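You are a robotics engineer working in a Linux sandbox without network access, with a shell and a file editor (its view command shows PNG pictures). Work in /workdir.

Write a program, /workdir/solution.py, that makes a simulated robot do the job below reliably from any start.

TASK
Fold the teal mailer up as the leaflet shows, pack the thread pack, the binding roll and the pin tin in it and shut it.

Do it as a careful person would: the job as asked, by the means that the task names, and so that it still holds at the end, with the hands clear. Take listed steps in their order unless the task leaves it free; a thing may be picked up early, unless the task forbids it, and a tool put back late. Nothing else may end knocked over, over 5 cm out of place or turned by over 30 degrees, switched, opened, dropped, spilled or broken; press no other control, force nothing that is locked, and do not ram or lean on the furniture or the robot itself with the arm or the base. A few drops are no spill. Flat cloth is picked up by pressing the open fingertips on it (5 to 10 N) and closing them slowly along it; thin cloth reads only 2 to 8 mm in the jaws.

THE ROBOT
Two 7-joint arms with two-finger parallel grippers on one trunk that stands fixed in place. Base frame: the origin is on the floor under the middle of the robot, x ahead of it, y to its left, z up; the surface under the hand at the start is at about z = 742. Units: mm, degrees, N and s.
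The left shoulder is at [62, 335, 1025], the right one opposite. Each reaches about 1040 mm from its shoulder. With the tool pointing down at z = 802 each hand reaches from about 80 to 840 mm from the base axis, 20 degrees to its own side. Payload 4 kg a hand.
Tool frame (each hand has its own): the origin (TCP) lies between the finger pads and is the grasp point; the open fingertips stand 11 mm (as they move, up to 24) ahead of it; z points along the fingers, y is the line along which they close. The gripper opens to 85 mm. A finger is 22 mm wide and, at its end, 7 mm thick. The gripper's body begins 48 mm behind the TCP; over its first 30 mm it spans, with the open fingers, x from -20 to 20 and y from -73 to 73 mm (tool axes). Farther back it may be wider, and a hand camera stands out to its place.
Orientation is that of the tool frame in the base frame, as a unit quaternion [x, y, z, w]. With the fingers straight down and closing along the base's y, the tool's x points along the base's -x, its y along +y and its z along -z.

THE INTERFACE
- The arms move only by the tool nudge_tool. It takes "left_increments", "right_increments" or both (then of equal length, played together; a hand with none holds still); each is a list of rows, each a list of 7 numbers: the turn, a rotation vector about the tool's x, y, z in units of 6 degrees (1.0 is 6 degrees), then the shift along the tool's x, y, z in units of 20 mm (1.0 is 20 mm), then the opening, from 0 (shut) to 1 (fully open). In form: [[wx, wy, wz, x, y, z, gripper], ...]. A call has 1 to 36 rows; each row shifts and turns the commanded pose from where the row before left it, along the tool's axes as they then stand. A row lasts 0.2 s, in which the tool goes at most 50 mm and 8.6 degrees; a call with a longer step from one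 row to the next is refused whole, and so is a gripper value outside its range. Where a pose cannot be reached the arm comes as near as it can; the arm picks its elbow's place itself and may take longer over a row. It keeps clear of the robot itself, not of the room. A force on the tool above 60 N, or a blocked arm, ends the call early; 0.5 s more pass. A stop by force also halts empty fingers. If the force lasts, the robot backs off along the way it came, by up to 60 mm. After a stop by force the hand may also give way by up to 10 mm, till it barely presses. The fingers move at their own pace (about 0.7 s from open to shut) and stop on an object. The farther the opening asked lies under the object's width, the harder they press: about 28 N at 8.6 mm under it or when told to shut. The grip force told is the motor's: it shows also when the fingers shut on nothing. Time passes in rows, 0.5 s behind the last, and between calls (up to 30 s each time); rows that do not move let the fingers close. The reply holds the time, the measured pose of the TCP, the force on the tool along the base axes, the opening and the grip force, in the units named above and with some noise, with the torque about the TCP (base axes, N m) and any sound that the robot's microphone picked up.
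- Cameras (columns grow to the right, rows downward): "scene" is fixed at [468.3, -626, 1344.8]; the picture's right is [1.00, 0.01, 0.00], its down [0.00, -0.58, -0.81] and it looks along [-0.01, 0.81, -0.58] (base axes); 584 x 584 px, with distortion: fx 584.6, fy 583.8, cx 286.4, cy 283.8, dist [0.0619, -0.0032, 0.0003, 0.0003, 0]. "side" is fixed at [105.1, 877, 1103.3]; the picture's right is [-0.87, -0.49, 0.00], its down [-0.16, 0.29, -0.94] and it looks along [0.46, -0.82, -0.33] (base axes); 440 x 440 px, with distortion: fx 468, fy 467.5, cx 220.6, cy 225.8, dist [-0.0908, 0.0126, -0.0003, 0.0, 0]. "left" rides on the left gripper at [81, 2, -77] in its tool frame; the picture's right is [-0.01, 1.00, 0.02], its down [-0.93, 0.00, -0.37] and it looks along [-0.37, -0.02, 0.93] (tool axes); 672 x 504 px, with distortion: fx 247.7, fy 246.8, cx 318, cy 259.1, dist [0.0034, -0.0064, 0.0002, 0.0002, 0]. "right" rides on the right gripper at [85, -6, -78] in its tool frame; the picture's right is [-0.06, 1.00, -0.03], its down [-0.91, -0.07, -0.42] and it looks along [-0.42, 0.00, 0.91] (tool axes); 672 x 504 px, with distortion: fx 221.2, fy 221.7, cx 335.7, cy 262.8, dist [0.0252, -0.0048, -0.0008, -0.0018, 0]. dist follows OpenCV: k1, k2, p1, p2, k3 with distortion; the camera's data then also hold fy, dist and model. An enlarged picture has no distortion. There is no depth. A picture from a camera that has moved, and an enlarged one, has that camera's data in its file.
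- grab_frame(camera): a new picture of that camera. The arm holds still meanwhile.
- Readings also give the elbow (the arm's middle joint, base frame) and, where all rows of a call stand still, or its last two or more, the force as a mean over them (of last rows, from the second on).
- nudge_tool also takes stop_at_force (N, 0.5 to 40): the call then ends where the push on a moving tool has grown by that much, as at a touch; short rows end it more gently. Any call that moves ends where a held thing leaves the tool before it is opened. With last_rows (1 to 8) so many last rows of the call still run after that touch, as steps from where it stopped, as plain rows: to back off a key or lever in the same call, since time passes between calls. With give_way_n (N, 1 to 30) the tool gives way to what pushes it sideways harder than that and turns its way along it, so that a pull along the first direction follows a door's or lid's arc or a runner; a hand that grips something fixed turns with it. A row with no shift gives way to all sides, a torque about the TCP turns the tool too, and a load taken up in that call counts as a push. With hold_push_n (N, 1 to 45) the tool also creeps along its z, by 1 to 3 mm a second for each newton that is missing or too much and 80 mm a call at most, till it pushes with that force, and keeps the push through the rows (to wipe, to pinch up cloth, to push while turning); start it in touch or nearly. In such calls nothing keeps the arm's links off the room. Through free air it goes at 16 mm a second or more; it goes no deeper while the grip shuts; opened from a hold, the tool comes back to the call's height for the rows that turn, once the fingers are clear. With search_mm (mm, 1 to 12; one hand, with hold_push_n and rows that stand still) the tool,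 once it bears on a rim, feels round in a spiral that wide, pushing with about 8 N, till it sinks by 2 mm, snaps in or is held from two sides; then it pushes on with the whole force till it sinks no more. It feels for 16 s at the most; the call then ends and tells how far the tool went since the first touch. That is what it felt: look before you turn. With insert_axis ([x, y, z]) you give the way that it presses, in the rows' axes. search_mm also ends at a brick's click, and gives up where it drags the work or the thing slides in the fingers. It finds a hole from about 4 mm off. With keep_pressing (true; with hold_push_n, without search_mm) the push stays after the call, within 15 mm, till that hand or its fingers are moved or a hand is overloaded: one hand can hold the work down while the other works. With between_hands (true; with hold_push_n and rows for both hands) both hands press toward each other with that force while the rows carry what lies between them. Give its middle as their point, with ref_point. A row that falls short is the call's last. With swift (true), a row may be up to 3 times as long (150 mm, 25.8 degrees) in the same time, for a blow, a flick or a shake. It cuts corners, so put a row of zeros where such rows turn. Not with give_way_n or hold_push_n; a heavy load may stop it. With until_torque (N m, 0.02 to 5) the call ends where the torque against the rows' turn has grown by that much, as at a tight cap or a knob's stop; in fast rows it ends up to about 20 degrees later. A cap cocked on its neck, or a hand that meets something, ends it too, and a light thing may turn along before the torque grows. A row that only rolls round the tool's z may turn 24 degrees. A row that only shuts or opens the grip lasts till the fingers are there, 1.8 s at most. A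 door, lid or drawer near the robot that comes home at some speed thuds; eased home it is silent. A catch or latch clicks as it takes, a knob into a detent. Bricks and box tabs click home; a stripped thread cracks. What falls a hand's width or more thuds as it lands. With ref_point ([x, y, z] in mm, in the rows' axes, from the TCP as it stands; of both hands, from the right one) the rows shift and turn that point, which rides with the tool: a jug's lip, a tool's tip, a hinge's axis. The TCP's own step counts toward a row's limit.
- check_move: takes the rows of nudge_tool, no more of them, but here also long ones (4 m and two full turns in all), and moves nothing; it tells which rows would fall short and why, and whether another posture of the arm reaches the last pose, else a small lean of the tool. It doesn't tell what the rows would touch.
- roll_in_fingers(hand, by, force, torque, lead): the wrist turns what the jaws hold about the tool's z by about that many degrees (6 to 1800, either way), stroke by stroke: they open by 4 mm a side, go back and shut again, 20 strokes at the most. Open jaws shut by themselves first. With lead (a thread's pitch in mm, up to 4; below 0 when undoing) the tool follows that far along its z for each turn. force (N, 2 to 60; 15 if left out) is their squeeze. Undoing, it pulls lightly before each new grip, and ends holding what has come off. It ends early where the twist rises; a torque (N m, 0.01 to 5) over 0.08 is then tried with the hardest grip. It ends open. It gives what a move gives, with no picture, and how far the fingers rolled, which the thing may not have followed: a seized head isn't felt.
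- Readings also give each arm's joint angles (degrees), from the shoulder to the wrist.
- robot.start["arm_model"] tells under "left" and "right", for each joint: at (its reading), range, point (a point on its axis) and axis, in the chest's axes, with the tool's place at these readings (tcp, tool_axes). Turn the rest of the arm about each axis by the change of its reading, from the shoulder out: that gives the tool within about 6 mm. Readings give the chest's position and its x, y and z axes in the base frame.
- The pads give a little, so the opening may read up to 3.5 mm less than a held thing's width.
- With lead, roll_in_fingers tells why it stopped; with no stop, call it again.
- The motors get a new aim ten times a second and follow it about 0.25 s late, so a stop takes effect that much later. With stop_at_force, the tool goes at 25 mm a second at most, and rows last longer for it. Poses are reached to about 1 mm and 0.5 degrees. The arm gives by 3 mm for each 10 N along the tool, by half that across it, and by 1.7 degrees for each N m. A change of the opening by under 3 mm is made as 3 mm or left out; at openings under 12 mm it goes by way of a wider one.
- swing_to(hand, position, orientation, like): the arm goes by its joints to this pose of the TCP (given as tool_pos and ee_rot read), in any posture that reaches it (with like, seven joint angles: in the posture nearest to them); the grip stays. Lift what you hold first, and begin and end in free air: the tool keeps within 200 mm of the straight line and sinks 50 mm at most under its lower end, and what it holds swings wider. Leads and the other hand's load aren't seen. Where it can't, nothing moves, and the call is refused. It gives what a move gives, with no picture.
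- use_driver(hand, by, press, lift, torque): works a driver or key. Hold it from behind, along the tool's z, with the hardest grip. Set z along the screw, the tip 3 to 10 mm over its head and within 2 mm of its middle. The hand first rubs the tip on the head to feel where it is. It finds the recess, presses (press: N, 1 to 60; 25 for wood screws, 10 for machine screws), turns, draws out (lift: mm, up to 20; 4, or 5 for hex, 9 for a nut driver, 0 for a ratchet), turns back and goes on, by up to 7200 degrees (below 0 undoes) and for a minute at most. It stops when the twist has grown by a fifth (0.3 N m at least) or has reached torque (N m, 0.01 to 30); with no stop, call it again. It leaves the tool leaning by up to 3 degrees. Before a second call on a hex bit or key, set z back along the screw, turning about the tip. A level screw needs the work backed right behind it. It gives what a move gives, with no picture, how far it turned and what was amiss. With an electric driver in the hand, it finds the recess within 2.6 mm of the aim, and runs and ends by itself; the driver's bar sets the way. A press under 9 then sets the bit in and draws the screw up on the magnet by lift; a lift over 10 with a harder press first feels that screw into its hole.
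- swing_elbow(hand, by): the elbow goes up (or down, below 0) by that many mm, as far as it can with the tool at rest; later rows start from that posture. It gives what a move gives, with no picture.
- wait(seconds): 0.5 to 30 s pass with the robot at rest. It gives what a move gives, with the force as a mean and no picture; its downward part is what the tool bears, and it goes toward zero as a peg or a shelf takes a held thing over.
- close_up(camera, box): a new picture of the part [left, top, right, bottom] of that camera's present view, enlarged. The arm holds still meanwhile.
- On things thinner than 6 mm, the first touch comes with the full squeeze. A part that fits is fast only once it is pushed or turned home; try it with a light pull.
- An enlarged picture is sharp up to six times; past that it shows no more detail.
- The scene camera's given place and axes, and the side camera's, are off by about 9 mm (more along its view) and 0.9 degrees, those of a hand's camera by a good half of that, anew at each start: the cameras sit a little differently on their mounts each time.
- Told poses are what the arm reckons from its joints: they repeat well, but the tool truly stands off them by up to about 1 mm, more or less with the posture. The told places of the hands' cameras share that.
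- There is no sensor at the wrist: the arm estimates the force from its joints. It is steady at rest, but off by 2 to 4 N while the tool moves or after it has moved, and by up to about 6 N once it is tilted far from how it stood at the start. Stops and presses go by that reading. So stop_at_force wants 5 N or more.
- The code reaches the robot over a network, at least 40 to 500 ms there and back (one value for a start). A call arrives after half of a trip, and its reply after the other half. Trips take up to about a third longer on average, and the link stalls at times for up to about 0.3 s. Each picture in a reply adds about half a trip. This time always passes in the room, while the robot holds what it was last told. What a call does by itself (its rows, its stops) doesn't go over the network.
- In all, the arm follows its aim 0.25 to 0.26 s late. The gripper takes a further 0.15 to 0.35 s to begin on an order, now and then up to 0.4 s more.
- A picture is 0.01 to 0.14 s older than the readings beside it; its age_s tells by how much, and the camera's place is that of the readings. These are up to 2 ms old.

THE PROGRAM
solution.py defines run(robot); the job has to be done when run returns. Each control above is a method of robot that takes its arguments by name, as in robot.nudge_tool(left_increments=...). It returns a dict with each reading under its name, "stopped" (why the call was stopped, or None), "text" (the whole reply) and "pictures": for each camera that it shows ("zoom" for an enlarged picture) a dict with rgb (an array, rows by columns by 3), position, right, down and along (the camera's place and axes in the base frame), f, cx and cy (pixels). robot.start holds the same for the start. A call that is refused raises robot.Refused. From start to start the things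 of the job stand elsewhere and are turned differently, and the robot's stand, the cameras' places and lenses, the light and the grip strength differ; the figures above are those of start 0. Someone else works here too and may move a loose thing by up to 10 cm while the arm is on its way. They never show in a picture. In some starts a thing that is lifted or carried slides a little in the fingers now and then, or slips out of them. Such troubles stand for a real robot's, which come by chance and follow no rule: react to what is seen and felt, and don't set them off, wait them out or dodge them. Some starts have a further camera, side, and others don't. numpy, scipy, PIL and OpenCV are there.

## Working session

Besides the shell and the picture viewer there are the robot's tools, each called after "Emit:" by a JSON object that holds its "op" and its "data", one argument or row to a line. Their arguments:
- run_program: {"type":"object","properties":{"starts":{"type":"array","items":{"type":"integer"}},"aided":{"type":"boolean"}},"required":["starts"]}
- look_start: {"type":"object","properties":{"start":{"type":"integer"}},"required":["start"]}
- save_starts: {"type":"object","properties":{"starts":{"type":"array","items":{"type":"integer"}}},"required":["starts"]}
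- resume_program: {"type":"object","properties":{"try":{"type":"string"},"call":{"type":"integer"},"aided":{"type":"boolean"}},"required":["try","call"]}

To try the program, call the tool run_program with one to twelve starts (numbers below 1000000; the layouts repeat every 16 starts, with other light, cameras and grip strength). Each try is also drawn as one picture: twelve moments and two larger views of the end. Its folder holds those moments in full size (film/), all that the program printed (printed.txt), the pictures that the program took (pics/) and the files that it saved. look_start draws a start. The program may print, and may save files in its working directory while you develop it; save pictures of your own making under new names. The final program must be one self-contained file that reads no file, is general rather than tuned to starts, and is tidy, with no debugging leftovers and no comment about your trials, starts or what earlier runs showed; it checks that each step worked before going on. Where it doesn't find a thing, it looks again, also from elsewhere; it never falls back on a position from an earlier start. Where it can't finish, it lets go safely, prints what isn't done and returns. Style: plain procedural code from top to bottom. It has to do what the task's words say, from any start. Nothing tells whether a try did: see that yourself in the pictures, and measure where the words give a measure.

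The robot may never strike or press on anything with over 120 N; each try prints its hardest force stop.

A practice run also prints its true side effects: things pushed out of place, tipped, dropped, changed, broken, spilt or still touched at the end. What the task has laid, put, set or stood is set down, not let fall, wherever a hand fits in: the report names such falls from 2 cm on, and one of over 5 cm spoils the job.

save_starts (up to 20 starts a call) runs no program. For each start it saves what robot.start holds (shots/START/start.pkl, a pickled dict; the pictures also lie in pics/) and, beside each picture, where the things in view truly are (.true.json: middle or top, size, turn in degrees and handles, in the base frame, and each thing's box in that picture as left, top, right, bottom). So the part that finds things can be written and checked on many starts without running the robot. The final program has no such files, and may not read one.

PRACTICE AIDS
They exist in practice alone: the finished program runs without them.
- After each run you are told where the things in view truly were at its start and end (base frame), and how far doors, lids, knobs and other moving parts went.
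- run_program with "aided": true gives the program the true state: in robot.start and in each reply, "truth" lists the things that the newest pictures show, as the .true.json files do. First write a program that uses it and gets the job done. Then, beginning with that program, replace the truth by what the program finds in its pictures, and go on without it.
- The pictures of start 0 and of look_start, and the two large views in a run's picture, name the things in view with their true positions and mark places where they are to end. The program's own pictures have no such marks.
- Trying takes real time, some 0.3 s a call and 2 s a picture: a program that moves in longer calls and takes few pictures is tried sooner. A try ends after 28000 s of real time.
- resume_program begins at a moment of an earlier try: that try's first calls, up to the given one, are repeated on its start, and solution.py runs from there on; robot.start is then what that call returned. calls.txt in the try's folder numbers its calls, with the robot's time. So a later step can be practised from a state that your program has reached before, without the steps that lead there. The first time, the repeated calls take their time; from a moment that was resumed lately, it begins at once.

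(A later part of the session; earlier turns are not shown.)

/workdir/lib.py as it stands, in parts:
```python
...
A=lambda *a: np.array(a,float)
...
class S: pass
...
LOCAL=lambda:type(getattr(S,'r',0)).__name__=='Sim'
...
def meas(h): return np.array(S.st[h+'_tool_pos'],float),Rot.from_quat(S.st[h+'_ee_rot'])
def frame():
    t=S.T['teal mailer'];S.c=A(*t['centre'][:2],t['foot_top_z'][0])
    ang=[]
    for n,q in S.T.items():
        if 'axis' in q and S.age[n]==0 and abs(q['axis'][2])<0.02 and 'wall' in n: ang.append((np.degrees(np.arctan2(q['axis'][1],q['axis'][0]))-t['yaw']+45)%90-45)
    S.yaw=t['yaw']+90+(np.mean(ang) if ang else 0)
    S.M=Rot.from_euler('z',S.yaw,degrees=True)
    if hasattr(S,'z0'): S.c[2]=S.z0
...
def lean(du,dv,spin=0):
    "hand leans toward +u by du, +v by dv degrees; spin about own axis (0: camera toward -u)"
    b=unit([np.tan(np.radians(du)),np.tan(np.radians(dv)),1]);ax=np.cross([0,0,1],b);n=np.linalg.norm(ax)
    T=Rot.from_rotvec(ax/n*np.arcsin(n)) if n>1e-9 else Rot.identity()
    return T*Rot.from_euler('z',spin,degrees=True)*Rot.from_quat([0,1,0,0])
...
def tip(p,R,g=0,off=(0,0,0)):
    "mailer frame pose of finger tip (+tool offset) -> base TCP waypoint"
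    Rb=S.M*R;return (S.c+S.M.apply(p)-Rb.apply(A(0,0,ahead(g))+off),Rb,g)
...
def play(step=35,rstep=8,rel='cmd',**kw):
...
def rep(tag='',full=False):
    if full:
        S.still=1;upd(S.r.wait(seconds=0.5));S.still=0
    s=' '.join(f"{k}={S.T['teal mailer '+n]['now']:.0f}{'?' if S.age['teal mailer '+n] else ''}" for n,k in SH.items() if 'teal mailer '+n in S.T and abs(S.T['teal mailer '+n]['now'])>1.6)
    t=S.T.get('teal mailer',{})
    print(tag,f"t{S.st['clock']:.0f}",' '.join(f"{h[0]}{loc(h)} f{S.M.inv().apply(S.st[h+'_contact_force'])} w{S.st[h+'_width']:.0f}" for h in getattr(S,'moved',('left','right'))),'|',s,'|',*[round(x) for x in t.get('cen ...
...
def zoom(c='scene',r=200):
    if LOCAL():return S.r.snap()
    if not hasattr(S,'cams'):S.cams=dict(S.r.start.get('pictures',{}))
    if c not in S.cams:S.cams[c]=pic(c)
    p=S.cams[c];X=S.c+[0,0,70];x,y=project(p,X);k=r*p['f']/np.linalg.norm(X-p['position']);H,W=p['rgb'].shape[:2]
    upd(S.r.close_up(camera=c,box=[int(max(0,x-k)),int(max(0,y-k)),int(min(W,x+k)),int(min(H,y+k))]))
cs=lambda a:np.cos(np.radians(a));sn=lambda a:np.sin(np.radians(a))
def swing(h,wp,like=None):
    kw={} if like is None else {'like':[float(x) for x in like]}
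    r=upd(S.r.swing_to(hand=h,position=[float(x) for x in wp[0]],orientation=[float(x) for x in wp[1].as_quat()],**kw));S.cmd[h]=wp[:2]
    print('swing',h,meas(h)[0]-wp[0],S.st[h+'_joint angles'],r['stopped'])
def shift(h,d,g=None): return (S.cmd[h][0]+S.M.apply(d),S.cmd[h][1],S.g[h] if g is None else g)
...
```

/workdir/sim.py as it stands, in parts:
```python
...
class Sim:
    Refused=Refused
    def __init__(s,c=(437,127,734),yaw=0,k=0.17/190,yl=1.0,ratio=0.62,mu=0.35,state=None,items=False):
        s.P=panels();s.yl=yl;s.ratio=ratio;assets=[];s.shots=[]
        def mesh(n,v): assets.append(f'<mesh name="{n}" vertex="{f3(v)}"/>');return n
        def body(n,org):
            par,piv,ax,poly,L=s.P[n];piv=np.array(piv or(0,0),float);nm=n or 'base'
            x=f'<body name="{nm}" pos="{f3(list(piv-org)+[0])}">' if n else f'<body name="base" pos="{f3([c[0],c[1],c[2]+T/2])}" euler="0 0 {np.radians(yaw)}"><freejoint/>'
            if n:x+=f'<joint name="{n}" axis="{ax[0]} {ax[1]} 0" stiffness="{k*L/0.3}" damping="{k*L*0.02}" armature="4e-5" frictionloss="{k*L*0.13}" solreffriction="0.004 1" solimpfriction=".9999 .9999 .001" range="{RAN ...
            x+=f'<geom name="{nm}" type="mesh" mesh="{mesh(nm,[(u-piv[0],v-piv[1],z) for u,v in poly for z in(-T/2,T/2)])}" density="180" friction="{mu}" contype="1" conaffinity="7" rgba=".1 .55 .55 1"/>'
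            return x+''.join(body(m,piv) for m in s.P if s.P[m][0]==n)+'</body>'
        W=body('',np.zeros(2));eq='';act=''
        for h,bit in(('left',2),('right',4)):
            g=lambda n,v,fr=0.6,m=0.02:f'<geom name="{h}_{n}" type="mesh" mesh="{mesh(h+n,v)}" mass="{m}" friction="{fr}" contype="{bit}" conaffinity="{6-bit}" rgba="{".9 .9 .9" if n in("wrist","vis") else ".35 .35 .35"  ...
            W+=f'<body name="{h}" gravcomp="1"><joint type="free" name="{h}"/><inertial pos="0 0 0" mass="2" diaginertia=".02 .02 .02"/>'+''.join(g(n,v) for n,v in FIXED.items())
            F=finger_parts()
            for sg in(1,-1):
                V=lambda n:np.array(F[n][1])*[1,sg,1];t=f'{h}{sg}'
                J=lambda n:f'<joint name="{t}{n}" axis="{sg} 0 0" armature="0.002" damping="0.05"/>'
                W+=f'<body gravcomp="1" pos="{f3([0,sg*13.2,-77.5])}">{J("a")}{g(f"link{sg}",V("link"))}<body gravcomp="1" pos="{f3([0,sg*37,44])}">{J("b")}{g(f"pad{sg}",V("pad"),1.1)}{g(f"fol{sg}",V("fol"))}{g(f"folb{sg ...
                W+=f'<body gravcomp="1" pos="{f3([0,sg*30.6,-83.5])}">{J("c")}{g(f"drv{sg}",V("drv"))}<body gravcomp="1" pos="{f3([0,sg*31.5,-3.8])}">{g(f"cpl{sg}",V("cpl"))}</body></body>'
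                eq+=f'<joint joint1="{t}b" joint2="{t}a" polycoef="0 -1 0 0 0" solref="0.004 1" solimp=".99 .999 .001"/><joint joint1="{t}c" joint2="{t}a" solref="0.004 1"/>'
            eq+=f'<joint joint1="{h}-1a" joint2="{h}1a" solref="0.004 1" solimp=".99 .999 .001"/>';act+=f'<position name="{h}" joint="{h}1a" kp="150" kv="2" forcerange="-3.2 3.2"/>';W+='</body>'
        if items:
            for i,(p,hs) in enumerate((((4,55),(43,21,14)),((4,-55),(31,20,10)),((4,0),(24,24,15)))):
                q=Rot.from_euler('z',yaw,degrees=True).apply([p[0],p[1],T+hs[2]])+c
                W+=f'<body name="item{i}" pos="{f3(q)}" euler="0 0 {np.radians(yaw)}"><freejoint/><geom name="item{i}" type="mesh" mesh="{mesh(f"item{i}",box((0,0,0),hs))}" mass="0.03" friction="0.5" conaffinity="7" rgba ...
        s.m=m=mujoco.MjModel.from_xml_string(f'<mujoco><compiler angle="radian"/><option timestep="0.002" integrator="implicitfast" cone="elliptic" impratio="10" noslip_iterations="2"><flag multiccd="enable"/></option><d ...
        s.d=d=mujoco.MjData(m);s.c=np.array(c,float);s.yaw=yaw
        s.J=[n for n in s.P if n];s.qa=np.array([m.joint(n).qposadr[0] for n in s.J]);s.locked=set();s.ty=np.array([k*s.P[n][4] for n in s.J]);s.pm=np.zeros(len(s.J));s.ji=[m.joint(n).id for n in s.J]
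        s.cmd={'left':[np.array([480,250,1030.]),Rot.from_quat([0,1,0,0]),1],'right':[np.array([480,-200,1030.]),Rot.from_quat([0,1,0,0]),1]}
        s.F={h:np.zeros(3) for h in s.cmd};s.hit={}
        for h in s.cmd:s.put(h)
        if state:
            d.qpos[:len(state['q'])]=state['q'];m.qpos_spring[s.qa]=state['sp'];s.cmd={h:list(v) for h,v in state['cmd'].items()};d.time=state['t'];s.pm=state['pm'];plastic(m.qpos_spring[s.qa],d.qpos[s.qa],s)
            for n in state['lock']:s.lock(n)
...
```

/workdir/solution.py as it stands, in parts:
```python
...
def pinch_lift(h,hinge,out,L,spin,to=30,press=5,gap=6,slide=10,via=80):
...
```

```bash
cd /workdir && sed -i 's/k=0.17\/190/k=0.13\/190/; s/V("pad"),1.1/V("pad"),1.3/' sim.py && cp st.py st_old.py && cat > st.py <<'E'
OTHER={'left':'right','right':'left'};SG={'left':1,'right':-1}
U=A(1,0,0);V=A(0,1,0);Z=A(0,0,1)
def support(R,n,hx=11,hy=7):
    t=R.inv().apply(n);return abs(t[0])*hx+abs(t[1])*hy
def hold(h,p,R,g=1,press=15,via=120):
    p=A(p[0],p[1],2.7+support(R,Z))
    z=R.apply([0,0,1]);lat=A(z[0],z[1],0)*-z[2]*(0 if LOCAL() else 0.45)
    play(**{h:[tip(p+[0,0,via],R,g),tip(p+[0,0,10],R,g)]})
    play(**{h:[tip(p,R,g),tip(p+press*(lat-Z),R,g)]},step=5);rep('hold')
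def unhold(h,up=120):
    play(**{h:[(meas(h)[0],S.cmd[h][1],S.g[h]),(meas(h)[0]+[0,0,8],S.cmd[h][1],S.g[h]),(meas(h)[0]+[0,0,up],S.cmd[h][1],S.g[h])]})
def pad(p,R,out,g=1): return tip(p,R,g,A(0,42.5*g,0)*np.sign(R.apply([0,1,0])@out))
def padder(hinge,out,spin,g=0.6,ln=6):
    R=lean(ln*out[0],ln*out[1],spin);return lambda r,z:pad(hinge+out*r+[0,0,z],R,out,g)
def lift_edge(h,P,L,to=45,push=14,down=6):
    play(**{h:[P(L+8,80),P(L+8,15)]})
    aa=[0,4,8,12,16,22,30]+list(np.linspace(30,to,int(np.ceil((to-30)/10))+1)[1:])
    play(**{h:[P(L+8,4),P(L+7,-down),P(L+1,-down),P(L-push/2,-down),P(L-push,-down),P(L-push,-down)]+[P(L*cs(a)-np.interp(a,[20,60],[push,6]),L*sn(a)-np.interp(a,[0,45],[0,4])) for a in aa]});rep('lifted')
def arc(P,L,a,s=14):
    if a<90:return P(L*cs(a)+1.35*sn(a),1.35+L*sn(a)-s)
    return P((L-s)*cs(a)+1.35*sn(a),1.35+(L-s)*sn(a)-1.35*cs(a))
def stA():
    swing('right',tip(A(-60,-120,200),lean(0,0,-90),1),[30,30,0,90,0,60,0])
    swing('left',tip(A(40,100,200),lean(25,0,180),1),[20,40,0,70,0,70,0])
def stB():
    hold('left',(42,-25),lean(25,0,180),press=16);frame()
    P=padder(A(-59,-25,0),-U,-90);lift_edge('right',P,59.5,50)
    play(right=[P(50,40),P(62,28),P(66,8)]);rep('',1);frame()
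    P=padder(A(-59,-25,0),-U,-90,0.4)
    play(right=[arc(P,59.5,a) for a in range(20,101,10)]);rep('up')
    play(right=[arc(P,59.5,a) for a in (90,75,60,45)]);rep('',1)
    unhold('left',15);frame();hold('left',(115,-25),lean(15,0,180),via=15,press=12);frame()
    play(right=[arc(P,59.5,a) for a in np.linspace(50,168,13)]);rep('peak')
    play(right=[arc(P,59.5,a) for a in np.linspace(160,70,7)]+[P(20,100)]);rep('rest',1)
def stC():
    unhold('left',60);frame();play(left=[tip(A(250,0,90),lean(0,0,-90),0.6)],right=[tip(A(-40,-20,130),lean(-15,0,0),1)])
    hold('right',(-12,0),lean(-15,0,0),press=16,via=80);frame()
    P=padder(A(232.5,0,0),U,-90);lift_edge('left',P,53,60)
    play(left=[P(40,40),P(55,25),P(60,6)]);rep('',1);frame()
    play(left=[P(53*cs(a)-np.interp(a,[25,40,90],[0,7,3]),53*sn(a)-18) for a in range(30,91,10)]+[P(-3,25)]);rep('tuck up')
    R=lean(0,0,-90)
    play(left=[tip(A(232.5-12,0,26),R,25/85)]*2+[tip(A(232.5,0,26),R,0)]*3);rep('grasp')
def stD():
    R=lambda a:lean(-np.interp(a,[0,60,110],[0,0,0]),0,-90)
    W=lambda a:tip(A(59+174*cs(a),0,1.3+174*sn(a))+R(a).apply([0,0,-25]),R(a),0)
    play(left=[W(a) for a in range(10,91,10)]);rep('up',1)
    play(left=[W(a) for a in range(80,59,-10)]);rep('up',1)
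    unhold('right',100);play(right=[tip(A(-20,-190,110),lean(0,-35,-90),1)]);frame();hold('right',(0,-195),lean(0,-35,-90),press=15,via=60);frame()
    play(left=[W(a) for a in range(70,141,10)]);rep('up',1)
    play(left=[W(a) for a in range(130,79,-10)]);rep('up',1)
    play(left=[shift('left',[0,0,0],0.5)]*2+[shift('left',[10,0,50],0.5)]);rep('released',1)
def stE(peak=168):
    frame()
    def W(a,r=46):
        R=lean(np.interp(a,[85,120],[20,0]),0,180);n=A(-sn(a),0,cs(a))
        return tip(A(59+r*cs(a),0,1.35+r*sn(a))-n*(1.35+support(R,n)),R,0)
    R=lean(20,0,180)
    play(left=[tip(A(120,0,270),lean(0,0,180),0),tip(A(170,0,220),lean(0,0,180),0),tip(A(160,0,110),lean(10,0,180),0),tip(A(125,0,40),R,0)]);rep('behind')
    play(left=[W(a) for a in np.linspace(70,peak,11)]);rep('peak',1)
    play(left=[W(a) for a in np.linspace(peak,70,8)]+[tip(A(125,0,40),R,0),tip(A(125,200,80),lean(0,0,180),0)]);rep('rest',1)
E
./loc - 'stA();stB();r.snap();stC();r.snap();save("C");r.view=(90,15);r.every=8;stD();save("D");stE();save("E")' | cut -c1-190
```

```text
swing right [ 0.  0. -0.] [0, 0, 0, 0, 0, 0, 0] None
swing left [ 0.  0. -0.] [0, 0, 0, 0, 0, 0, 0] None
hold t4 l[ 42.  -25.    7.2] f[-0.3 -0.1 33. ] w85 |  | 437 127 735 -90 0
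lifted t10 r[-68.9 -25.   47.9] f[-10.   -0.    7.5] w51 | F=49 | 441 127 735 -90 0
 t11 r[-99.6 -25.   10.7] f[0. 0. 0.] w51 | F=14 | 441 127 735 -90 0
up t14 r[-36.9 -25.   49.9] f[-2.7  0.   3.7] w34 | F=98 | 440 127 735 -90 0
 t16 r[-85.1 -25.   31.2] f[0. 0. 0.] w34 | F=51 | 440 127 735 -90 0
hold t19 l[115.  -25.    5.4] f[-0.3 -0.1 24.6] w85 | F=51 | 440 127 735 -90 0
   ! ['base/left front ear 328', 'base/right front ear 329', 'left front ear/left outer wall 27', 'right front ear/right outer wall 28']
   off right [-10.6  -0.   22.7] 2.5 [0, 0, 0, 0, 0, 0, 0]
peak t22 r[ -9.5 -25.   36.6] f[-22.2  -0.1  47.6] w35 | F=134 lfe=-4 rfe=-4 | 440 127 735 -90 0
   ! ['base/left front ear 325', 'base/right front ear 326', 'left front ear/left outer wall 27', 'right front ear/right outer wall 28']
rest t25 r[-62.1 -25.  101.8] f[-0. -0. -0.] w34 | F=73 lfe=-2 rfe=-2 | 440 127 735 -90 0
hold t32 r[-12.    0.    5.3] f[ 0.3  0.1 32.9] w85 | F=73 lfe=-2 rfe=-2 | 440 127 735 -90 0
lifted t37 l[231.1  -0.   47.2] f[ 6.8 -0.1  5.4] w51 | F=72 lfe=-2 rfe=-2 tk=56 | 434 127 735 -90 0
 t39 l[267.1   0.    8.7] f[-0.  0.  0.] w51 | F=72 lfe=-2 rfe=-2 tk=24 | 435 127 735 -90 0
tuck up t41 l[206.3  -0.   30.6] f[ 4.1 -0.   6.1] w51 | F=72 lfe=-2 rfe=-2 tk=95 | 435 127 735 -90 0
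grasp t43 l[233.7  -0.   27.5] f[ 2.4 -0.   3.4] w2 | F=72 lfe=-2 rfe=-2 tk=90 | 436 127 735 -90 0
up t45 l[ 59.6  -0.  197.9] f[ 1.1 -0.1 -5. ] w1 | F=72 B=86 lfe=-2 rfe=-2 lid=7 tk=-2 | 437 127 735 -90 0
up t47 l[146.3  -0.6 177.2] f[ 0.7 -1.3  0.6] w2 | F=71 B=57 lfe=-2 rfe=-2 lid=6 tk=27 | 438 127 735 -90 0
hold t54 r[   0.2 -193.6    8.6] f[ 0.4  3.3 30.3] w85 | F=64 B=58 ro=-22 rt=9 ri=12 lid=5 tk=28 | 436 124 758 -90 0
   ! ['base/left back ear 29', 'base/right back ear 29', 'left back ear/left outer wall 9', 'right back ear/right outer wall 9']
up t57 l[-72.7   0.9 139.1] f[2.5 1.9 2.3] w4 | F=64 B=128 lbe=-3 rbe=-3 tk=-38 | 413 131 737 -84 1
   ! ['base/left back ear 15', 'base/right back ear 15', 'left back ear/left outer wall 4', 'right back ear/right outer wall 4']
up t59 l[ 88.9  -0.1 196.8] f[-0.6 -0.3 -1.6] w3 | F=64 B=72 lbe=-2 rbe=-2 ro=-15 rt=8 ri=10 lid=5 tk=13 | 421 128 761 -86 4
   ! ['left front ear/left outer wall 1']
released t61 l[ 99.2  -0.  249.6] f[-0. -0. -0.] w42 | F=64 B=56 lbe=-2 rbe=-2 ro=-4 rt=2 tk=-9 | 420 130 737 -85 1
   ! ['left front ear/left outer wall 1']
behind t66 l[125.1  -0.1  40.3] f[ 0.3 -0.2  0.7] w-0 | F=65 B=24 lid=-4 tk=-9 | 419 130 736 -85 0
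   ! ['tuck flap/left_cam 1', 'left front ear/left outer wall 1']
peak t69 l[14.8  0.  14.5] f[0. 0. 0.] w0 | F=65 B=50 ro=-4 rt=2 tk=-10 | 418 130 737 -85 1
   ! ['left front ear/left outer wall 1', 'lid/left_cam 1']
rest t73 l[125. 200.  80.] f[ 0. -0. -0.] w0 | F=65 B=50 ro=-4 rt=2 lw=-2 tk=-10 | 420 130 737 -85 1
```

```bash
cd /workdir
ls shots/0/pics; python3 - <<'E'
import cv2,numpy as np
ims=[]
for i in range(16):
    im=cv2.imread(f'shots/{i}/pics/000_left.png');im=cv2.resize(im,(448,336),interpolation=cv2.INTER_AREA);cv2.putText(im,str(i),(3,20),0,.7,(0,0,255),2);ims.append(im)
cv2.imwrite('pics/a.jpg',np.vstack([np.hstack(ims[i:i+4]) for i in range(0,16,4)]))
E
```

```text
000_left.json
000_left.png
000_left.true.json
000_right.json
000_right.png
000_right.true.json
000_scene.json
000_scene.png
000_scene.true.json
000_side.json
000_side.png
000_side.true.json
```

View /workdir/pics/a.jpg

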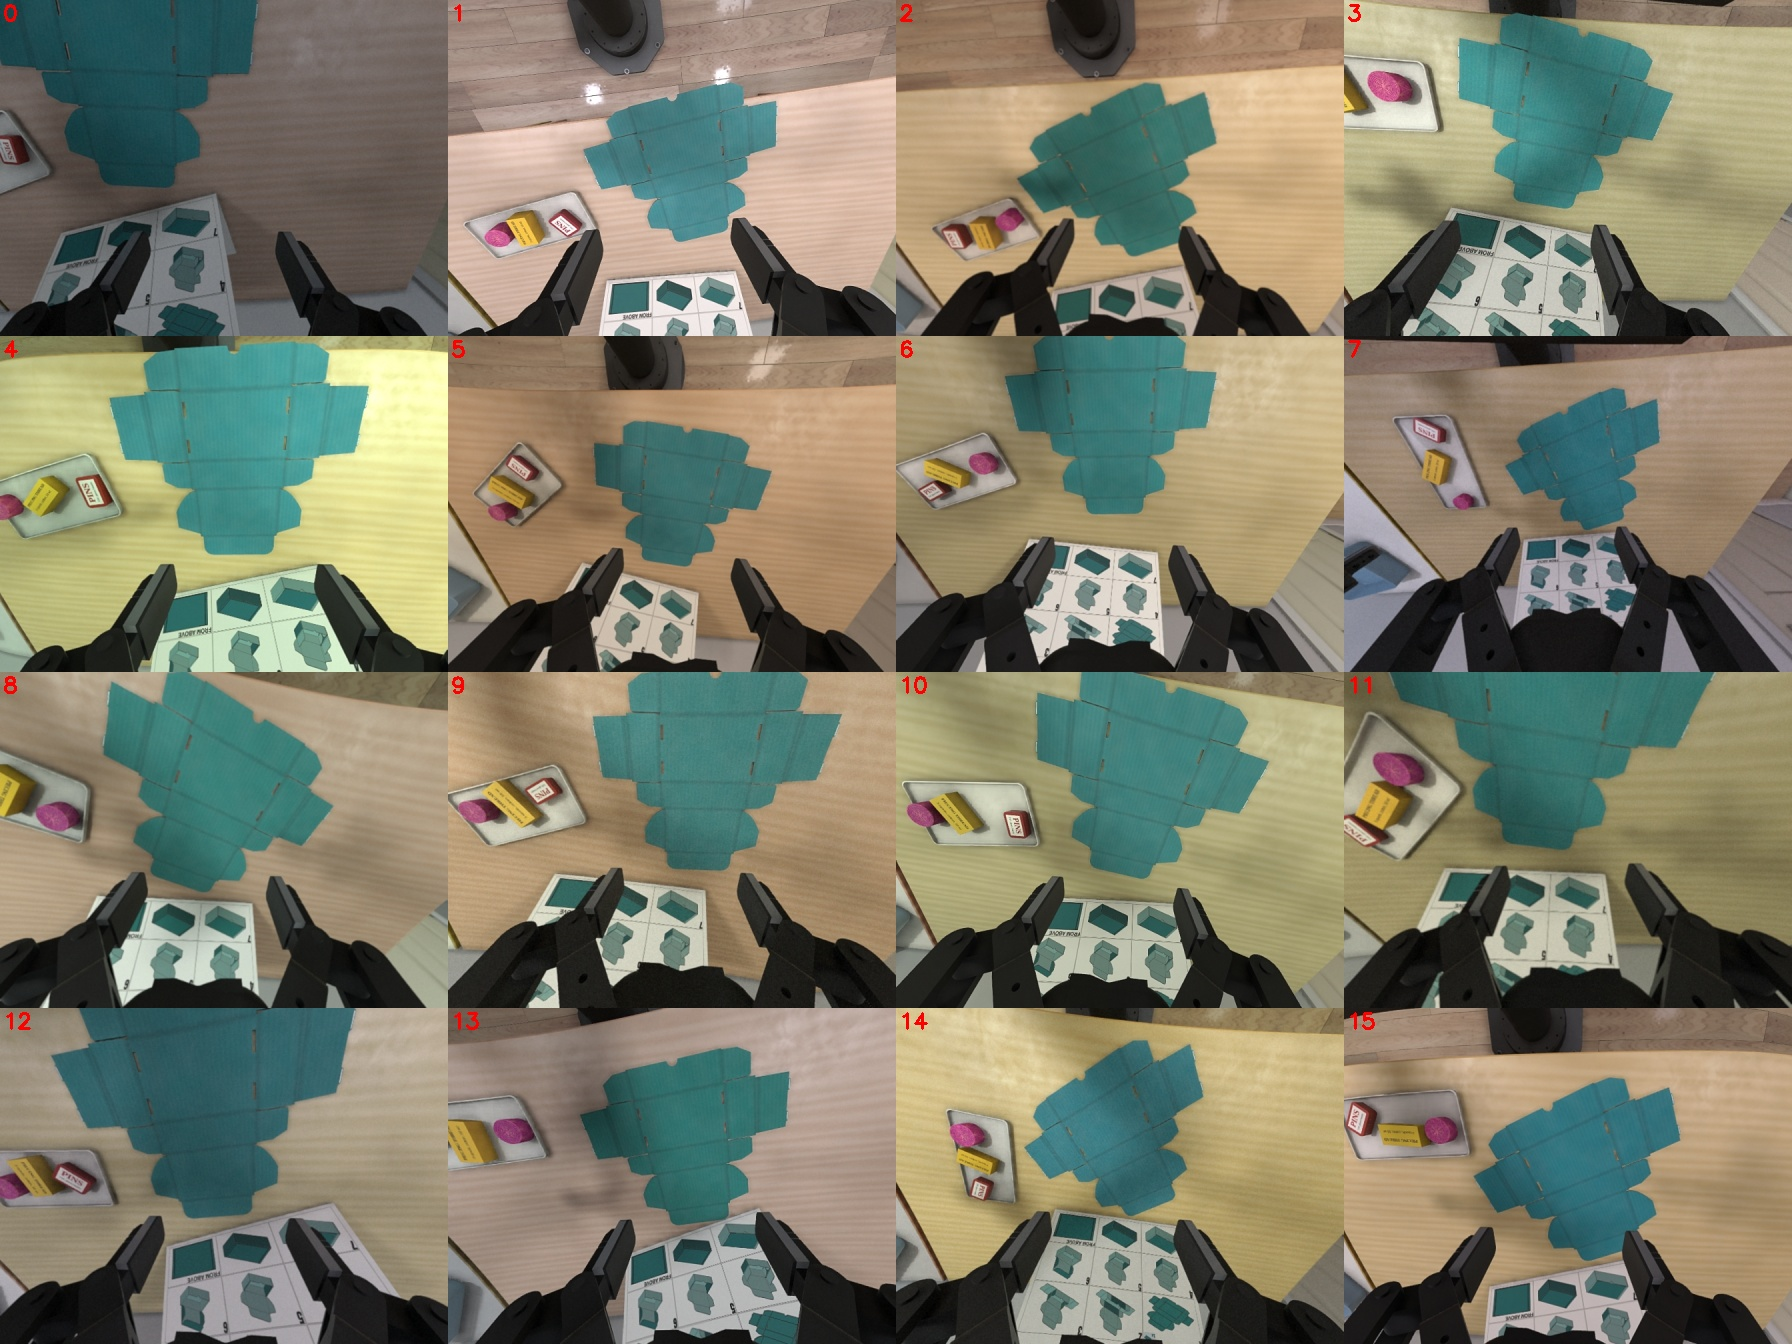

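```bash
cd /workdir && python3 - <<'E'
s=open('st.py').read()
s=s[:s.index("def stC")]+'''def pinch_lift(h,hinge,out,L,spin,to=48,down=14):
    def P(r,z,w,ph,dz=0):
        R=lean(ph*out[0],ph*out[1],spin);return pad(hinge+out*r+[0,0,z+dz],R,out,w/85)
    w0=L+6+9
    def W(a):
        w=w0-12-3.1*(a//12);return P((L-2)*cs(a),L*sn(a),w,-np.degrees(np.arcsin((L*sn(a)-2.7)/(w+6))),-down)
    play(**{h:[P(L+6,60,w0,3),P(L+6,15,w0,3)]})
    play(**{h:[P(L+6,4,w0,3),P(L+6,0,w0,3,-down/2),P(L+6,0,w0,3,-down)]+[P(L-2,0,w0-12,3,-down)]*3+[W(a) for a in range(4,to+1,4)]});rep('plift',1)
    g=S.g[h]+0.15
    play(**{h:[shift(h,[0,0,down],g),shift(h,[0,0,down],g),shift(h,[0,0,down+10],g),shift(h,[0,0,down+60],g)]});rep('',1)
def stC():
    unhold('left',60);frame();play(left=[tip(A(195,110,90),lean(0,0,180),0.8)],right=[tip(A(-60,-150,130),lean(-15,0,0),1)])
    pinch_lift('left',A(195,87,0),V,53,180)
    play(left=[tip(A(170,150,100),lean(0,0,180),0),tip(A(170,170,100),lean(0,10,-90),0),tip(A(185,190,60),lean(0,50,0),0)],right=[tip(A(-40,-20,130),lean(-15,0,0),1)]*3)
def stD(peak=168):
    hold('right',(-12,0),lean(-15,0,0),press=12,via=80);frame()
    R=lean(0,50,0)
    W=lambda a,s=130,v=118,n=6:tip(A(59+s*cs(a)-n*sn(a),v,s*sn(a)+n*cs(a)),R,0)
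    play(left=[W(0,v=155,n=20),W(0,v=155,n=5),W(0,v=135,n=5),W(0,n=5)]);rep('under',1)
    play(left=[W(a) for a in range(10,96,12)]);rep('up',1);zoom('side',300)
    play(left=[W(a) for a in range(80,24,-11)]);rep('rest',1)
    unhold('right',100);play(right=[tip(A(-20,-190,110),lean(0,-35,-90),1)]);frame();hold('right',(0,-195),lean(0,-35,-90),press=15,via=60);frame()
    play(left=[W(a) for a in range(25,136,11)]);rep('over',1);zoom('side',300)
    W2=lambda a:W(a,46,40,-1.35-support(R,A(sn(a),0,cs(a))))
    play(left=[W(130,110,80,-10),W2(130)]+[W2(a) for a in np.linspace(135,peak,6)]);rep('peak',1);zoom('side',300)
    play(left=[W2(a) for a in np.linspace(peak,70,8)]+[tip(A(110,220,100),R,0)]);rep('rest',1)
def ear(h,e,peak=160,r=44,z=14):
    s=SG[h];R=lean(-5*e,s*48,0)
    def W(a,dz=0):
        d=A(-e*sn(a),s*cs(a),0);n=A(-e*cs(a),-s*sn(a),0)
        return tip(A(e*59,s*94.6,z+dz)+d*r-n*(1.35+support(R,n)),R,0)
    far=lambda zz:tip(A(e*100,s*175,zz),R,0)
    play(**{h:[far(100),far(z+10),W(-35)]});rep('ear0')
    play(**{h:[W(a) for a in np.linspace(-15,peak,13)]});rep('peak',1)
    play(**{h:[W(a) for a in np.linspace(peak,60,7)]+[tip(A(e*10,s*160,60),R,0),tip(A(e*10,s*185,100),R,0)]});rep('rest',1)
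def stG():
    frame();ear('left',1);ear('left',-1)
def stH():
    hold('left',(0,192),lean(0,45,0),g=0,via=60,press=14);unhold('right',100);play(right=[tip(A(0,-200,100),lean(0,-48,0),0)]);frame();ear('right',1);ear('right',-1)
'''
open('st.py','w').write(s)
s=open('sim.py').read()
s=s.replace('<equality>{eq}','<contact>{ex}</contact><equality>{eq}').replace("        if items:\n",'''        ex=''.join(f'<pair geom1="{a} {b} ear" geom2="{g}" solref="0.02 1" solimp=".9 .95 .001" friction=".35 .35 0 0 0"/>' for a in('left','right') for b in('front','back') for g in('base',a+' outer wall'))
        if items:
''')
open('sim.py','w').write(s)
E
./loc - 'stA();stB();stC();r.snap();save("C");r.view=(120,20);stD();save("D");stG();r.snap();stH();r.snap();save("H")' | cut -c1-190 | tail -n +7
```

```text
 t16 r[-85.1 -25.   31.2] f[0. 0. 0.] w34 | F=51 | 440 127 735 -90 0
hold t19 l[115.  -25.    5.4] f[-0.3 -0.1 24.6] w85 | F=51 | 440 127 735 -90 0
   ! ['base/left front ear 1', 'base/right front ear 1', 'left front ear/left outer wall 1', 'right front ear/right outer wall 1']
peak t22 r[  3.  -25.   15.8] f[1.8 0.  4. ] w34 | F=166 | 440 127 735 -90 0
   ! ['base/left front ear 1', 'base/right front ear 1', 'left front ear/left outer wall 1', 'right front ear/right outer wall 1']
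rest t25 r[-62.1 -25.  101.8] f[-0. -0. -0.] w34 | F=100 | 440 127 735 -90 0
plift t35 l[194.9 105.4  24.3] f[-0.2 -1.6 31.5] w45 | F=100 lw=49 | 441 125 735 -90 0
 t37 l[195.  104.8  84.8] f[ 0. -0. -0.] w56 | F=100 lw=14 | 441 123 735 -90 0
hold t47 r[-12.    0.    5.4] f[ 0.2  0.1 24.7] w85 | F=100 lw=14 | 441 122 735 -90 0
   ! ['left lid wing/left_fol-1 18']
under t49 l[191.5 123.6   7.4] f[ 5.2 11.8  4.9] w-0 | F=100 lw=20 | 438 119 735 -92 0
   ! ['left lid wing/left_fol-1 18']
up t51 l[ 43.9 118.  129.3] f[ 0. -0.  0.] w-0 | F=100 lw=15 | 439 119 735 -92 0
rest t54 l[174.3 118.   60.4] f[-0. -0.  0.] w0 | F=99 lw=15 | 440 120 735 -92 0
   ! ['front wall/right_link1 0']
hold t61 r[   0.1 -194.8    8.5] f[ 0.3  0.6 30.3] w85 | F=99 B=3 lw=15 | 440 120 736 -92 0
over t64 l[-37.2 118.   87.7] f[ 0. -0.  0.] w0 | F=99 B=3 lw=15 | 441 120 735 -92 0
peak t67 l[15.9 40.  18.3] f[ 0. -0.  0.] w0 | F=99 B=3 lw=15 | 441 120 735 -92 0
rest t71 l[110. 220. 100.] f[-0. -0. -0.] w-0 | F=98 B=3 lw=15 | 441 120 735 -92 0
ear0 t73 l[ 94.7 123.3  14. ] f[-0. -0. -0.] w-0 | F=98 B=3 lw=15 | 441 120 735 -92 0
peak t77 l[31.7 57.7 14. ] f[-0.  0. -0.] w0 | F=98 B=3 lw=15 | 442 120 735 -92 0
rest t80 l[ 10. 185. 100.] f[-0. -0. -0.] w-0 | F=98 B=3 lw=15 | 442 120 735 -92 0
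ear0 t82 l[-94.7 123.3  14. ] f[ 0. -0. -0.] w-0 | F=98 B=3 lw=15 | 442 120 735 -92 0
   ! ['left front ear/left outer wall 4', 'base/left front ear 1']
peak t86 l[-31.4  58.   13.9] f[ 0.6  0.6 -0.1] w-0 | F=89 B=3 lfe=162 lw=15 | 443 120 735 -92 0
rest t89 l[-10. 185. 100.] f[ 0. -0. -0.] w-0 | F=91 B=3 lfe=105 lw=15 | 441 120 735 -92 0
hold t91 l[ -0.8 193.2   6.8] f[-1.6  2.8 27.3] w-1 | F=92 B=3 lfe=105 lw=15 | 441 121 735 -92 0
ear0 t98 r[  94.7 -123.3   14. ] f[-0.  0. -0.] w-0 | F=92 B=3 lfe=105 lt=-2 lw=16 | 444 122 735 -91 0
peak t102 r[ 31.7 -57.7  14. ] f[-0. -0. -0.] w0 | F=92 B=3 lfe=104 lw=16 | 446 121 736 -90 0
rest t105 r[  10. -185.  100.] f[-0.  0. -0.] w-0 | F=92 B=3 lfe=104 lt=-2 lw=16 | 449 121 735 -89 0
ear0 t107 r[ -94.7 -123.3   14. ] f[ 0.  0. -0.] w-0 | F=92 B=3 lfe=104 lw=16 | 451 121 736 -89 0
   ! ['base/left front ear 1', 'right front ear/right outer wall 2', 'base/right front ear 0', 'right front ear/right_link1 1']
peak t111 r[-31.4 -57.9  14. ] f[ 0.6 -0.3  0.1] w0 | F=89 B=3 lfe=104 rfe=161 lw=16 | 443 120 735 -91 0
rest t114 r[ -10. -185.  100.] f[ 0.  0. -0.] w-0 | F=92 B=3 lfe=104 rfe=110 lid=-2 lw=17 | 444 120 736 -91 0
```

```bash
cd /workdir && python3 - <<'E'
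s=open('st.py').read()
s=s.replace('''    play(**{h:[shift(h,[0,0,down],g),shift(h,[0,0,down],g),shift(h,[0,0,down+10],g),shift(h,[0,0,down+60],g)]});rep('',1)''',
'''    d=6.4*(out*cs(to)+Z*sn(to))
    play(**{h:[shift(h,d,g),shift(h,d,g),shift(h,d+Z*down/2,g),shift(h,d+Z*(down+4),g),shift(h,d+Z*(down+60),g)]});rep('',1)''')
s=s.replace("tip(A(170,150,100),lean(0,0,180),0),tip(A(170,170,100),lean(0,10,-90),0),tip(A(185,190,60),lean(0,50,0),0)","tip(A(170,150,100),lean(0,0,180),1),tip(A(170,170,100),lean(0,10,-90),1),tip(A(185,150,90),lean(0,58,0),1)")
s=s.replace('''    play(left=[W(0,v=155,n=20),W(0,v=155,n=5),W(0,v=135,n=5),W(0,n=5)]);rep('under',1)
    play(left=[W(a) for a in range(10,96,12)]);rep('up',1);zoom('side',300)
    play(left=[W(a) for a in range(80,24,-11)]);rep('rest',1)
''','''    Q=lambda a,v=122,n=14,s=130:pad(A(59+s*cs(a)-n*sn(a),v,s*sn(a)+n*cs(a)),lean(0,58,0),V)
    play(left=[Q(0,155,20),Q(0,150,6),Q(0,136,6),Q(0,126,6),Q(0,122,9)]);rep('under',1)
    play(left=[Q(a,122-a/12) for a in range(5,86,10)]);rep('up',1);zoom('side',300)
    play(left=[Q(a,122-a/12) for a in range(75,24,-10)]+[Q(20,170),W(25,v=170)]);rep('rest',1)
''').replace("peak=160,r=44","peak=148,r=44").replace("hold('left',(0,192),lean(0,45,0),g=0,via=60,press=14)","hold('left',(0,192),lean(0,15,-90),via=80,press=14)")
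open('st.py','w').write(s)
s=open('sim.py').read()
s=s.replace('solref="0.02 1" solimp=".9 .95 .001"','solref="0.005 1" solimp=".97 .99 .001"').replace(' noslip_iterations="2"','')
open('sim.py','w').write(s)
E
./loc - 'stA();stB();stC();r.snap();save("C");r.view=(120,20);stD();save("D");stG();r.snap();stH();r.snap();save("H")' | cut -c1-190 | tail -n +7
```

```text
 t16 r[-85.1 -25.   31.2] f[0. 0. 0.] w34 | F=51 | 441 127 735 -90 0
hold t19 l[115.  -25.    5.4] f[-0.3 -0.  24.5] w85 | F=51 | 441 127 735 -90 0
   ! ['base/left front ear 79', 'base/right front ear 79', 'left front ear/left outer wall 9', 'right front ear/right outer wall 9']
peak t22 r[  1.1 -25.   20. ] f[-1.7  0.  12.7] w34 | F=160 lfe=-30 rfe=-30 | 441 127 735 -90 0
   ! ['base/left front ear 79', 'base/right front ear 79', 'left front ear/left outer wall 2', 'right front ear/right outer wall 2']
rest t25 r[-62.1 -25.  101.8] f[-0. -0. -0.] w34 | F=99 lfe=-19 rfe=-19 | 441 127 735 -90 0
plift t35 l[194.9 105.5  24.3] f[ 0.1 -1.4 31.5] w45 | F=98 lfe=-19 rfe=-19 lw=48 | 442 124 735 -89 0
 t37 l[195.  109.   89.6] f[-0. -0. -0.] w56 | F=98 lfe=-19 rfe=-19 lw=20 | 442 124 735 -89 0
hold t47 r[-12.    0.    5.4] f[ 0.3  0.  24.6] w85 | F=98 lfe=-19 rfe=-19 lw=20 | 442 124 735 -89 0
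under t49 l[189.   99.5  45. ] f[-0.   0.1 -0. ] w85 | F=98 lfe=-19 rfe=-19 lw=20 | 442 124 735 -89 0
up t52 l[ 57.   92.7 166.2] f[ 1.2  0.7 -1.1] w85 | F=98 B=73 lfe=-19 rfe=-19 lid=6 lw=58 | 442 124 735 -89 0
rest t55 l[174.3 170.   60.4] f[ 0. -0.  0.] w-0 | F=98 B=24 lfe=-19 rfe=-19 lid=-2 lw=26 | 442 124 735 -89 0
hold t62 r[  -0.  -194.9    8.5] f[-0.   0.4 30.1] w85 | F=97 B=25 lfe=-19 rfe=-19 lw=26 | 442 124 735 -89 0
   ! ['left lid wing/left_fol-1 1', 'right back ear/right outer wall 1']
over t66 l[-37.1 118.7  88.3] f[0.1 1.4 1.4] w-0 | F=96 B=98 lfe=-19 rfe=-19 rbe=-2 lid=12 lw=61 | 414 128 735 -82 0
   ! ['left lid wing/left_link-1 5']
peak t69 l[15.9 40.  18.3] f[ 0. -0.  0.] w0 | F=94 B=40 lfe=-19 rfe=-18 lw=66 | 415 129 735 -82 0
   ! ['left lid wing/left_palm 1', 'left lid wing/left_cpl1 1', 'left lid wing/left_fol1 2']
rest t73 l[110. 220. 100.] f[-0. -0. -0.] w-0 | F=93 B=35 lfe=-18 rfe=-18 lw=59 | 419 129 735 -83 0
ear0 t75 l[ 98.7 134.9  18.5] f[ 8.6 24.2  9.5] w-1 | F=92 lfe=-18 rfe=-18 lbe=22 lw=59 | 416 113 735 -83 0
peak t78 l[25.5 65.  15. ] f[1.4 1.9 2.2] w-0 | F=92 lfe=-18 rfe=-18 lbe=146 lw=59 | 374 88 735 -70 0
rest t81 l[ 10. 185. 100.] f[-0. -0. -0.] w-0 | F=92 B=20 lfe=-18 rfe=-18 lbe=82 lw=59 | 374 90 735 -70 0
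ear0 t84 l[-94.7 123.3  14. ] f[ 0. -0. -0.] w-0 | F=92 B=21 lfe=-18 rfe=-18 lbe=82 lw=59 | 374 90 735 -70 0
peak t87 l[-24.8  64.9  14.2] f[-0.   1.7  0.4] w-0 | F=92 B=23 lfe=-18 rfe=-18 lbe=128 lw=59 | 374 89 735 -70 0
rest t90 l[-10. 185. 100.] f[ 0. -0. -0.] w-0 | F=92 B=20 lfe=-18 rfe=-18 lbe=84 lw=59 | 375 90 735 -70 0
hold t95 l[ -0.1 191.8   2.8] f[-0.3 -0.6 23.3] w85 | F=92 B=20 lfe=-18 rfe=-18 lbe=84 lw=59 | 375 90 735 -70 0
   ! ['left front ear/left outer wall 2']
ear0 t102 r[  95.2 -129.7   14.9] f[  1.2 -13.2   2.1] w0 | F=92 B=8 lfe=-18 rfe=-18 lbe=84 rbe=9 lo=24 lt=-30 li=-18 lw=59 | 367 105 744 -70 8
   ! ['left front ear/left outer wall 6']
peak t105 r[ 24.8 -64.1  14. ] f[-0. -0.  0.] w0 | F=92 B=16 lfe=-19 rfe=-18 lbe=83 lo=26 lt=-28 li=-28 lw=59 | 341 -18 751 -83 15
   ! ['left front ear/left outer wall 2']
rest t109 r[  10. -185.  100.] f[-0.  0. -0.] w-0 | F=92 B=16 lfe=-19 rfe=-18 lbe=83 lo=26 lt=-28 li=-28 lw=59 | 341 -18 751 -83 15
   ! ['left front ear/left outer wall 2']
ear0 t111 r[ -94.7 -123.3   14. ] f[0. 0. 0.] w-0 | F=92 B=15 lfe=-19 rfe=-18 lbe=83 lo=27 lt=-28 li=-28 lw=59 | 339 -16 740 -83 5
   ! ['left front ear/left outer wall 2']
peak t114 r[-24.8 -64.1  14.1] f[-0.   0.   0.1] w-0 | F=92 B=14 lfe=-19 rfe=-18 lbe=83 lo=27 lt=-29 li=-28 lid=-2 lw=59 | 344 -13 747 -83 11
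   ! ['left front ear/left outer wall 2']
rest t118 r[ -10. -185.  100.] f[ 0.  0. -0.] w-0 | F=92 B=14 lfe=-19 rfe=-18 lbe=83 lo=27 lt=-29 li=-28 lid=-2 lw=59 | 345 -13 748 -83 13
```

```bash
cd /workdir && ./loc C '
play(right=[tip(A(-20,-190,110),lean(0,-35,-90),1)]);hold("right",(0,-195),lean(0,-35,-90),press=15,via=60)
import mujoco
m,d=r.m,r.d
d.xfrc_applied[m.body("base").id,0]=-2
for k in range(4):
    r.run({},0.002);f=np.zeros(6);o=[]
    for i in range(d.ncon):
        c=d.contact[i];mujoco.mj_contactForce(m,d,i,f)
        if f[0]>1:o.append((m.geom(c.geom1).name,m.geom(c.geom2).name,round(f[0])))
    print(o)
rep("",1);rep("",1);rep("",1)
' | cut -c1-400
```

```text
hold t50 r[  -0.  -194.9    8.5] f[-0.1  0.4 30.2] w85 | F=97 lfe=-19 rfe=-19 lw=20 | 442 124 735 -89 0
[('table', 'right inner wall', 23), ('table', 'right inner wall', 9), ('right inner wall', 'right_pad1', 12), ('right inner wall', 'right_pad1', 12), ('right inner wall', 'right_pad-1', 4), ('right inner wall', 'right_pad-1', 4)]
[('table', 'right outer wall', 7), ('table', 'right inner wall', 20), ('right inner wall', 'right_pad1', 3), ('right inner wall', 'right_pad1', 4), ('right inner wall', 'right_pad-1', 10), ('right inner wall', 'right_pad-1', 10)]
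[('table', 'right inner wall', 21), ('table', 'right inner wall', 8), ('right inner wall', 'right_pad1', 11), ('right inner wall', 'right_pad1', 11), ('right inner wall', 'right_pad-1', 4), ('right inner wall', 'right_pad-1', 4)]
[('table', 'right wall top', 3), ('table', 'right inner wall', 15), ('table', 'right inner wall', 2), ('right inner wall', 'right_pad-1', 10), ('right inner wall', 'right_pad-1', 12)]
 t51 r[  -0.4 -194.8    8.6] f[-0.9  0.6 30.3] w85 | F=97 lfe=-19 rfe=-19 lw=20 | 435 125 735 -87 0
 t51 r[  -0.8 -194.8    8.5] f[-1.6  0.6 30.1] w85 | F=96 lfe=-19 rfe=-19 lw=20 | 427 127 735 -85 0
 t52 r[  -1.1 -194.9    8.6] f[-2.3  0.5 30.3] w85 | F=96 lfe=-19 rfe=-19 lw=20 | 419 128 735 -83 0
```

```bash
cd /workdir && python3 - <<'E'
s=open('sim.py').read()
s=s.replace('<geom name="table" type="plane" size="2 2 1" pos="0 0 {c[2]/1000}"','<geom name="table" type="box" size="1 1 .05" pos=".4 0 {c[2]/1000-.05}"')
s=s.replace('<default><geom solref="0.004 1" solimp=".98 .999 .0005"/></default>','<default><geom solref="0.006 1" solimp=".98 .99 .001"/></default>')
open('sim.py','w').write(s)
E
./loc C '
play(right=[tip(A(-20,-190,110),lean(0,-35,-90),1)]);hold("right",(0,-195),lean(0,-35,-90),press=15,via=60)
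import mujoco
m,d=r.m,r.d
d.xfrc_applied[m.body("base").id,0]=-2
rep("",1);rep("",1);rep("",1)
' | cut -c1-400;  sed -i 's/solref="0.005 1" solimp=".97 .99 .001"/solref="0.004 1" solimp=".99 .995 .001"/' sim.py;./loc - 'stA();stB();stC();r.snap();save("C");r.view=(120,20);stD();save("D");stG();r.snap();stH();r.snap();save("H")' | cut -c1-190 | tail -n +9
```

```text
hold t50 r[  -0.  -195.     8.3] f[-0.   0.2 29.6] w86 | F=98 lfe=-19 rfe=-19 lw=20 | 442 124 735 -89 0
 t51 r[  -0.1 -195.1    8.3] f[-0.1  0.2 29.7] w86 | F=98 lfe=-19 rfe=-19 lw=20 | 441 124 736 -89 0
 t51 r[  -0.1 -195.1    8.3] f[-0.1  0.1 29.7] w86 | F=98 lfe=-19 rfe=-19 lw=20 | 441 124 736 -89 0
 t52 r[  -0.1 -195.1    8.3] f[-0.2  0.1 29.7] w86 | F=98 lfe=-19 rfe=-19 lw=20 | 440 124 736 -89 0
   ! ['right front ear/right outer wall 14', 'base/left front ear 182', 'base/right front ear 182', 'left front ear/left outer wall 14']
peak t22 r[ -1.8 -25.   25.5] f[-7.4  0.  24.3] w34 | F=152 lfe=-31 rfe=-31 | 441 127 735 -90 0
   ! ['base/left front ear 181', 'base/right front ear 181']
rest t25 r[-62.1 -25.  101.8] f[-0.  0. -0.] w34 | F=90 lfe=-18 rfe=-18 | 441 127 736 -90 0
plift t35 l[195.1 106.2  24. ] f[ 0.3 -0.  30.9] w45 | F=90 lfe=-18 rfe=-18 lw=48 | 443 122 736 -88 0
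 t37 l[195.  109.   89.6] f[ 0. -0. -0.] w56 | F=90 lfe=-18 rfe=-18 lw=21 | 443 122 736 -89 0
hold t47 r[-12.   -0.    5.3] f[ 0.2 -0.  24.4] w85 | F=90 lfe=-18 rfe=-18 lw=21 | 443 122 735 -89 0
under t49 l[189.   99.5  45. ] f[-0.  0. -0.] w85 | F=90 lfe=-18 rfe=-18 lw=21 | 443 122 735 -89 0
up t52 l[ 56.8  93.1 167.1] f[0.8 1.4 0.7] w85 | F=89 B=67 lfe=-18 rfe=-18 lid=9 lw=58 | 443 121 735 -89 0
rest t55 l[174.3 170.   60.4] f[ 0. -0.  0.] w-0 | F=89 B=24 lfe=-18 rfe=-18 lid=-3 lw=23 | 443 121 735 -89 0
hold t62 r[   0.  -195.     8.3] f[ 0.1  0.2 29.7] w86 | F=89 B=24 lfe=-18 rfe=-18 lid=-3 lw=23 | 443 121 735 -89 0
   ! ['right back ear/right outer wall 2']
over t66 l[-37.2 118.   87.7] f[ 0. -0.  0.] w0 | F=89 B=19 lfe=-18 rfe=-18 lid=-3 lw=20 | 442 121 736 -88 0
peak t69 l[15.9 40.  18.3] f[ 0. -0.  0.] w0 | F=89 B=19 lfe=-18 rfe=-18 lid=-3 lw=20 | 442 121 736 -88 0
rest t73 l[110. 220. 100.] f[-0. -0. -0.] w-0 | F=89 B=19 lfe=-18 rfe=-18 lid=-3 lw=20 | 442 121 736 -88 0
ear0 t75 l[ 97.9 135.4  14.9] f[ 6.5 24.8  2.5] w1 | F=89 B=12 lfe=-18 rfe=-18 lid=-2 lw=20 | 442 112 736 -89 0
peak t78 l[24.8 64.1 14. ] f[-0.  0. -0.] w0 | F=89 B=16 lfe=-18 rfe=-18 lid=-2 lw=20 | 433 116 736 -86 0
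rest t81 l[ 10. 185. 100.] f[-0. -0. -0.] w-0 | F=89 B=16 lfe=-18 rfe=-18 lid=-2 lw=20 | 433 116 735 -86 0
ear0 t84 l[-98.7 133.1  16.1] f[-8.2 20.4  4.6] w-1 | F=87 B=18 lfe=-36 rfe=-18 lid=-2 lw=20 | 442 110 735 -88 0
   ! ['left front ear/left outer wall 1']
peak t87 l[-24.6  64.4  14.2] f[0.5 0.7 0.5] w-0 | F=89 B=19 lfe=131 rfe=-18 lid=-2 lw=20 | 438 112 736 -87 0
rest t90 l[-10. 185. 100.] f[ 0. -0. -0.] w-0 | F=89 B=19 lfe=71 rfe=-18 lid=-2 lw=20 | 438 112 736 -87 0
hold t95 l[  0.1 192.1   4.7] f[ 0.3 -0.2 27.1] w86 | F=89 B=18 lfe=71 rfe=-18 lid=-2 lw=20 | 438 112 736 -87 0
ear0 t102 r[  94.7 -123.6   14.3] f[ 0.1 -0.6  0.6] w-0 | F=89 B=9 lfe=71 rfe=-18 lw=20 | 437 117 736 -87 0
peak t105 r[ 24.8 -64.1  14. ] f[-0. -0. -0.] w0 | F=89 B=17 lfe=71 rfe=-18 lid=-2 lw=20 | 437 116 735 -87 0
rest t109 r[  10. -185.  100.] f[-0.  0. -0.] w-0 | F=89 B=17 lfe=71 rfe=-18 lid=-2 lw=20 | 437 115 736 -87 0
ear0 t111 r[ -94.7 -123.4   14. ] f[-0. -0.  0.] w0 | F=88 B=21 lfe=71 rfe=-17 lw=20 | 434 115 735 -88 0
peak t114 r[-24.7 -64.5  14.1] f[ 0.3 -0.9  0.3] w-0 | F=86 B=23 lfe=71 rfe=140 lw=20 | 435 115 735 -87 0
rest t118 r[ -10. -185.  100.] f[ 0.  0. -0.] w-0 | F=85 B=22 lfe=71 rfe=88 lw=20 | 430 114 735 -89 0
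```

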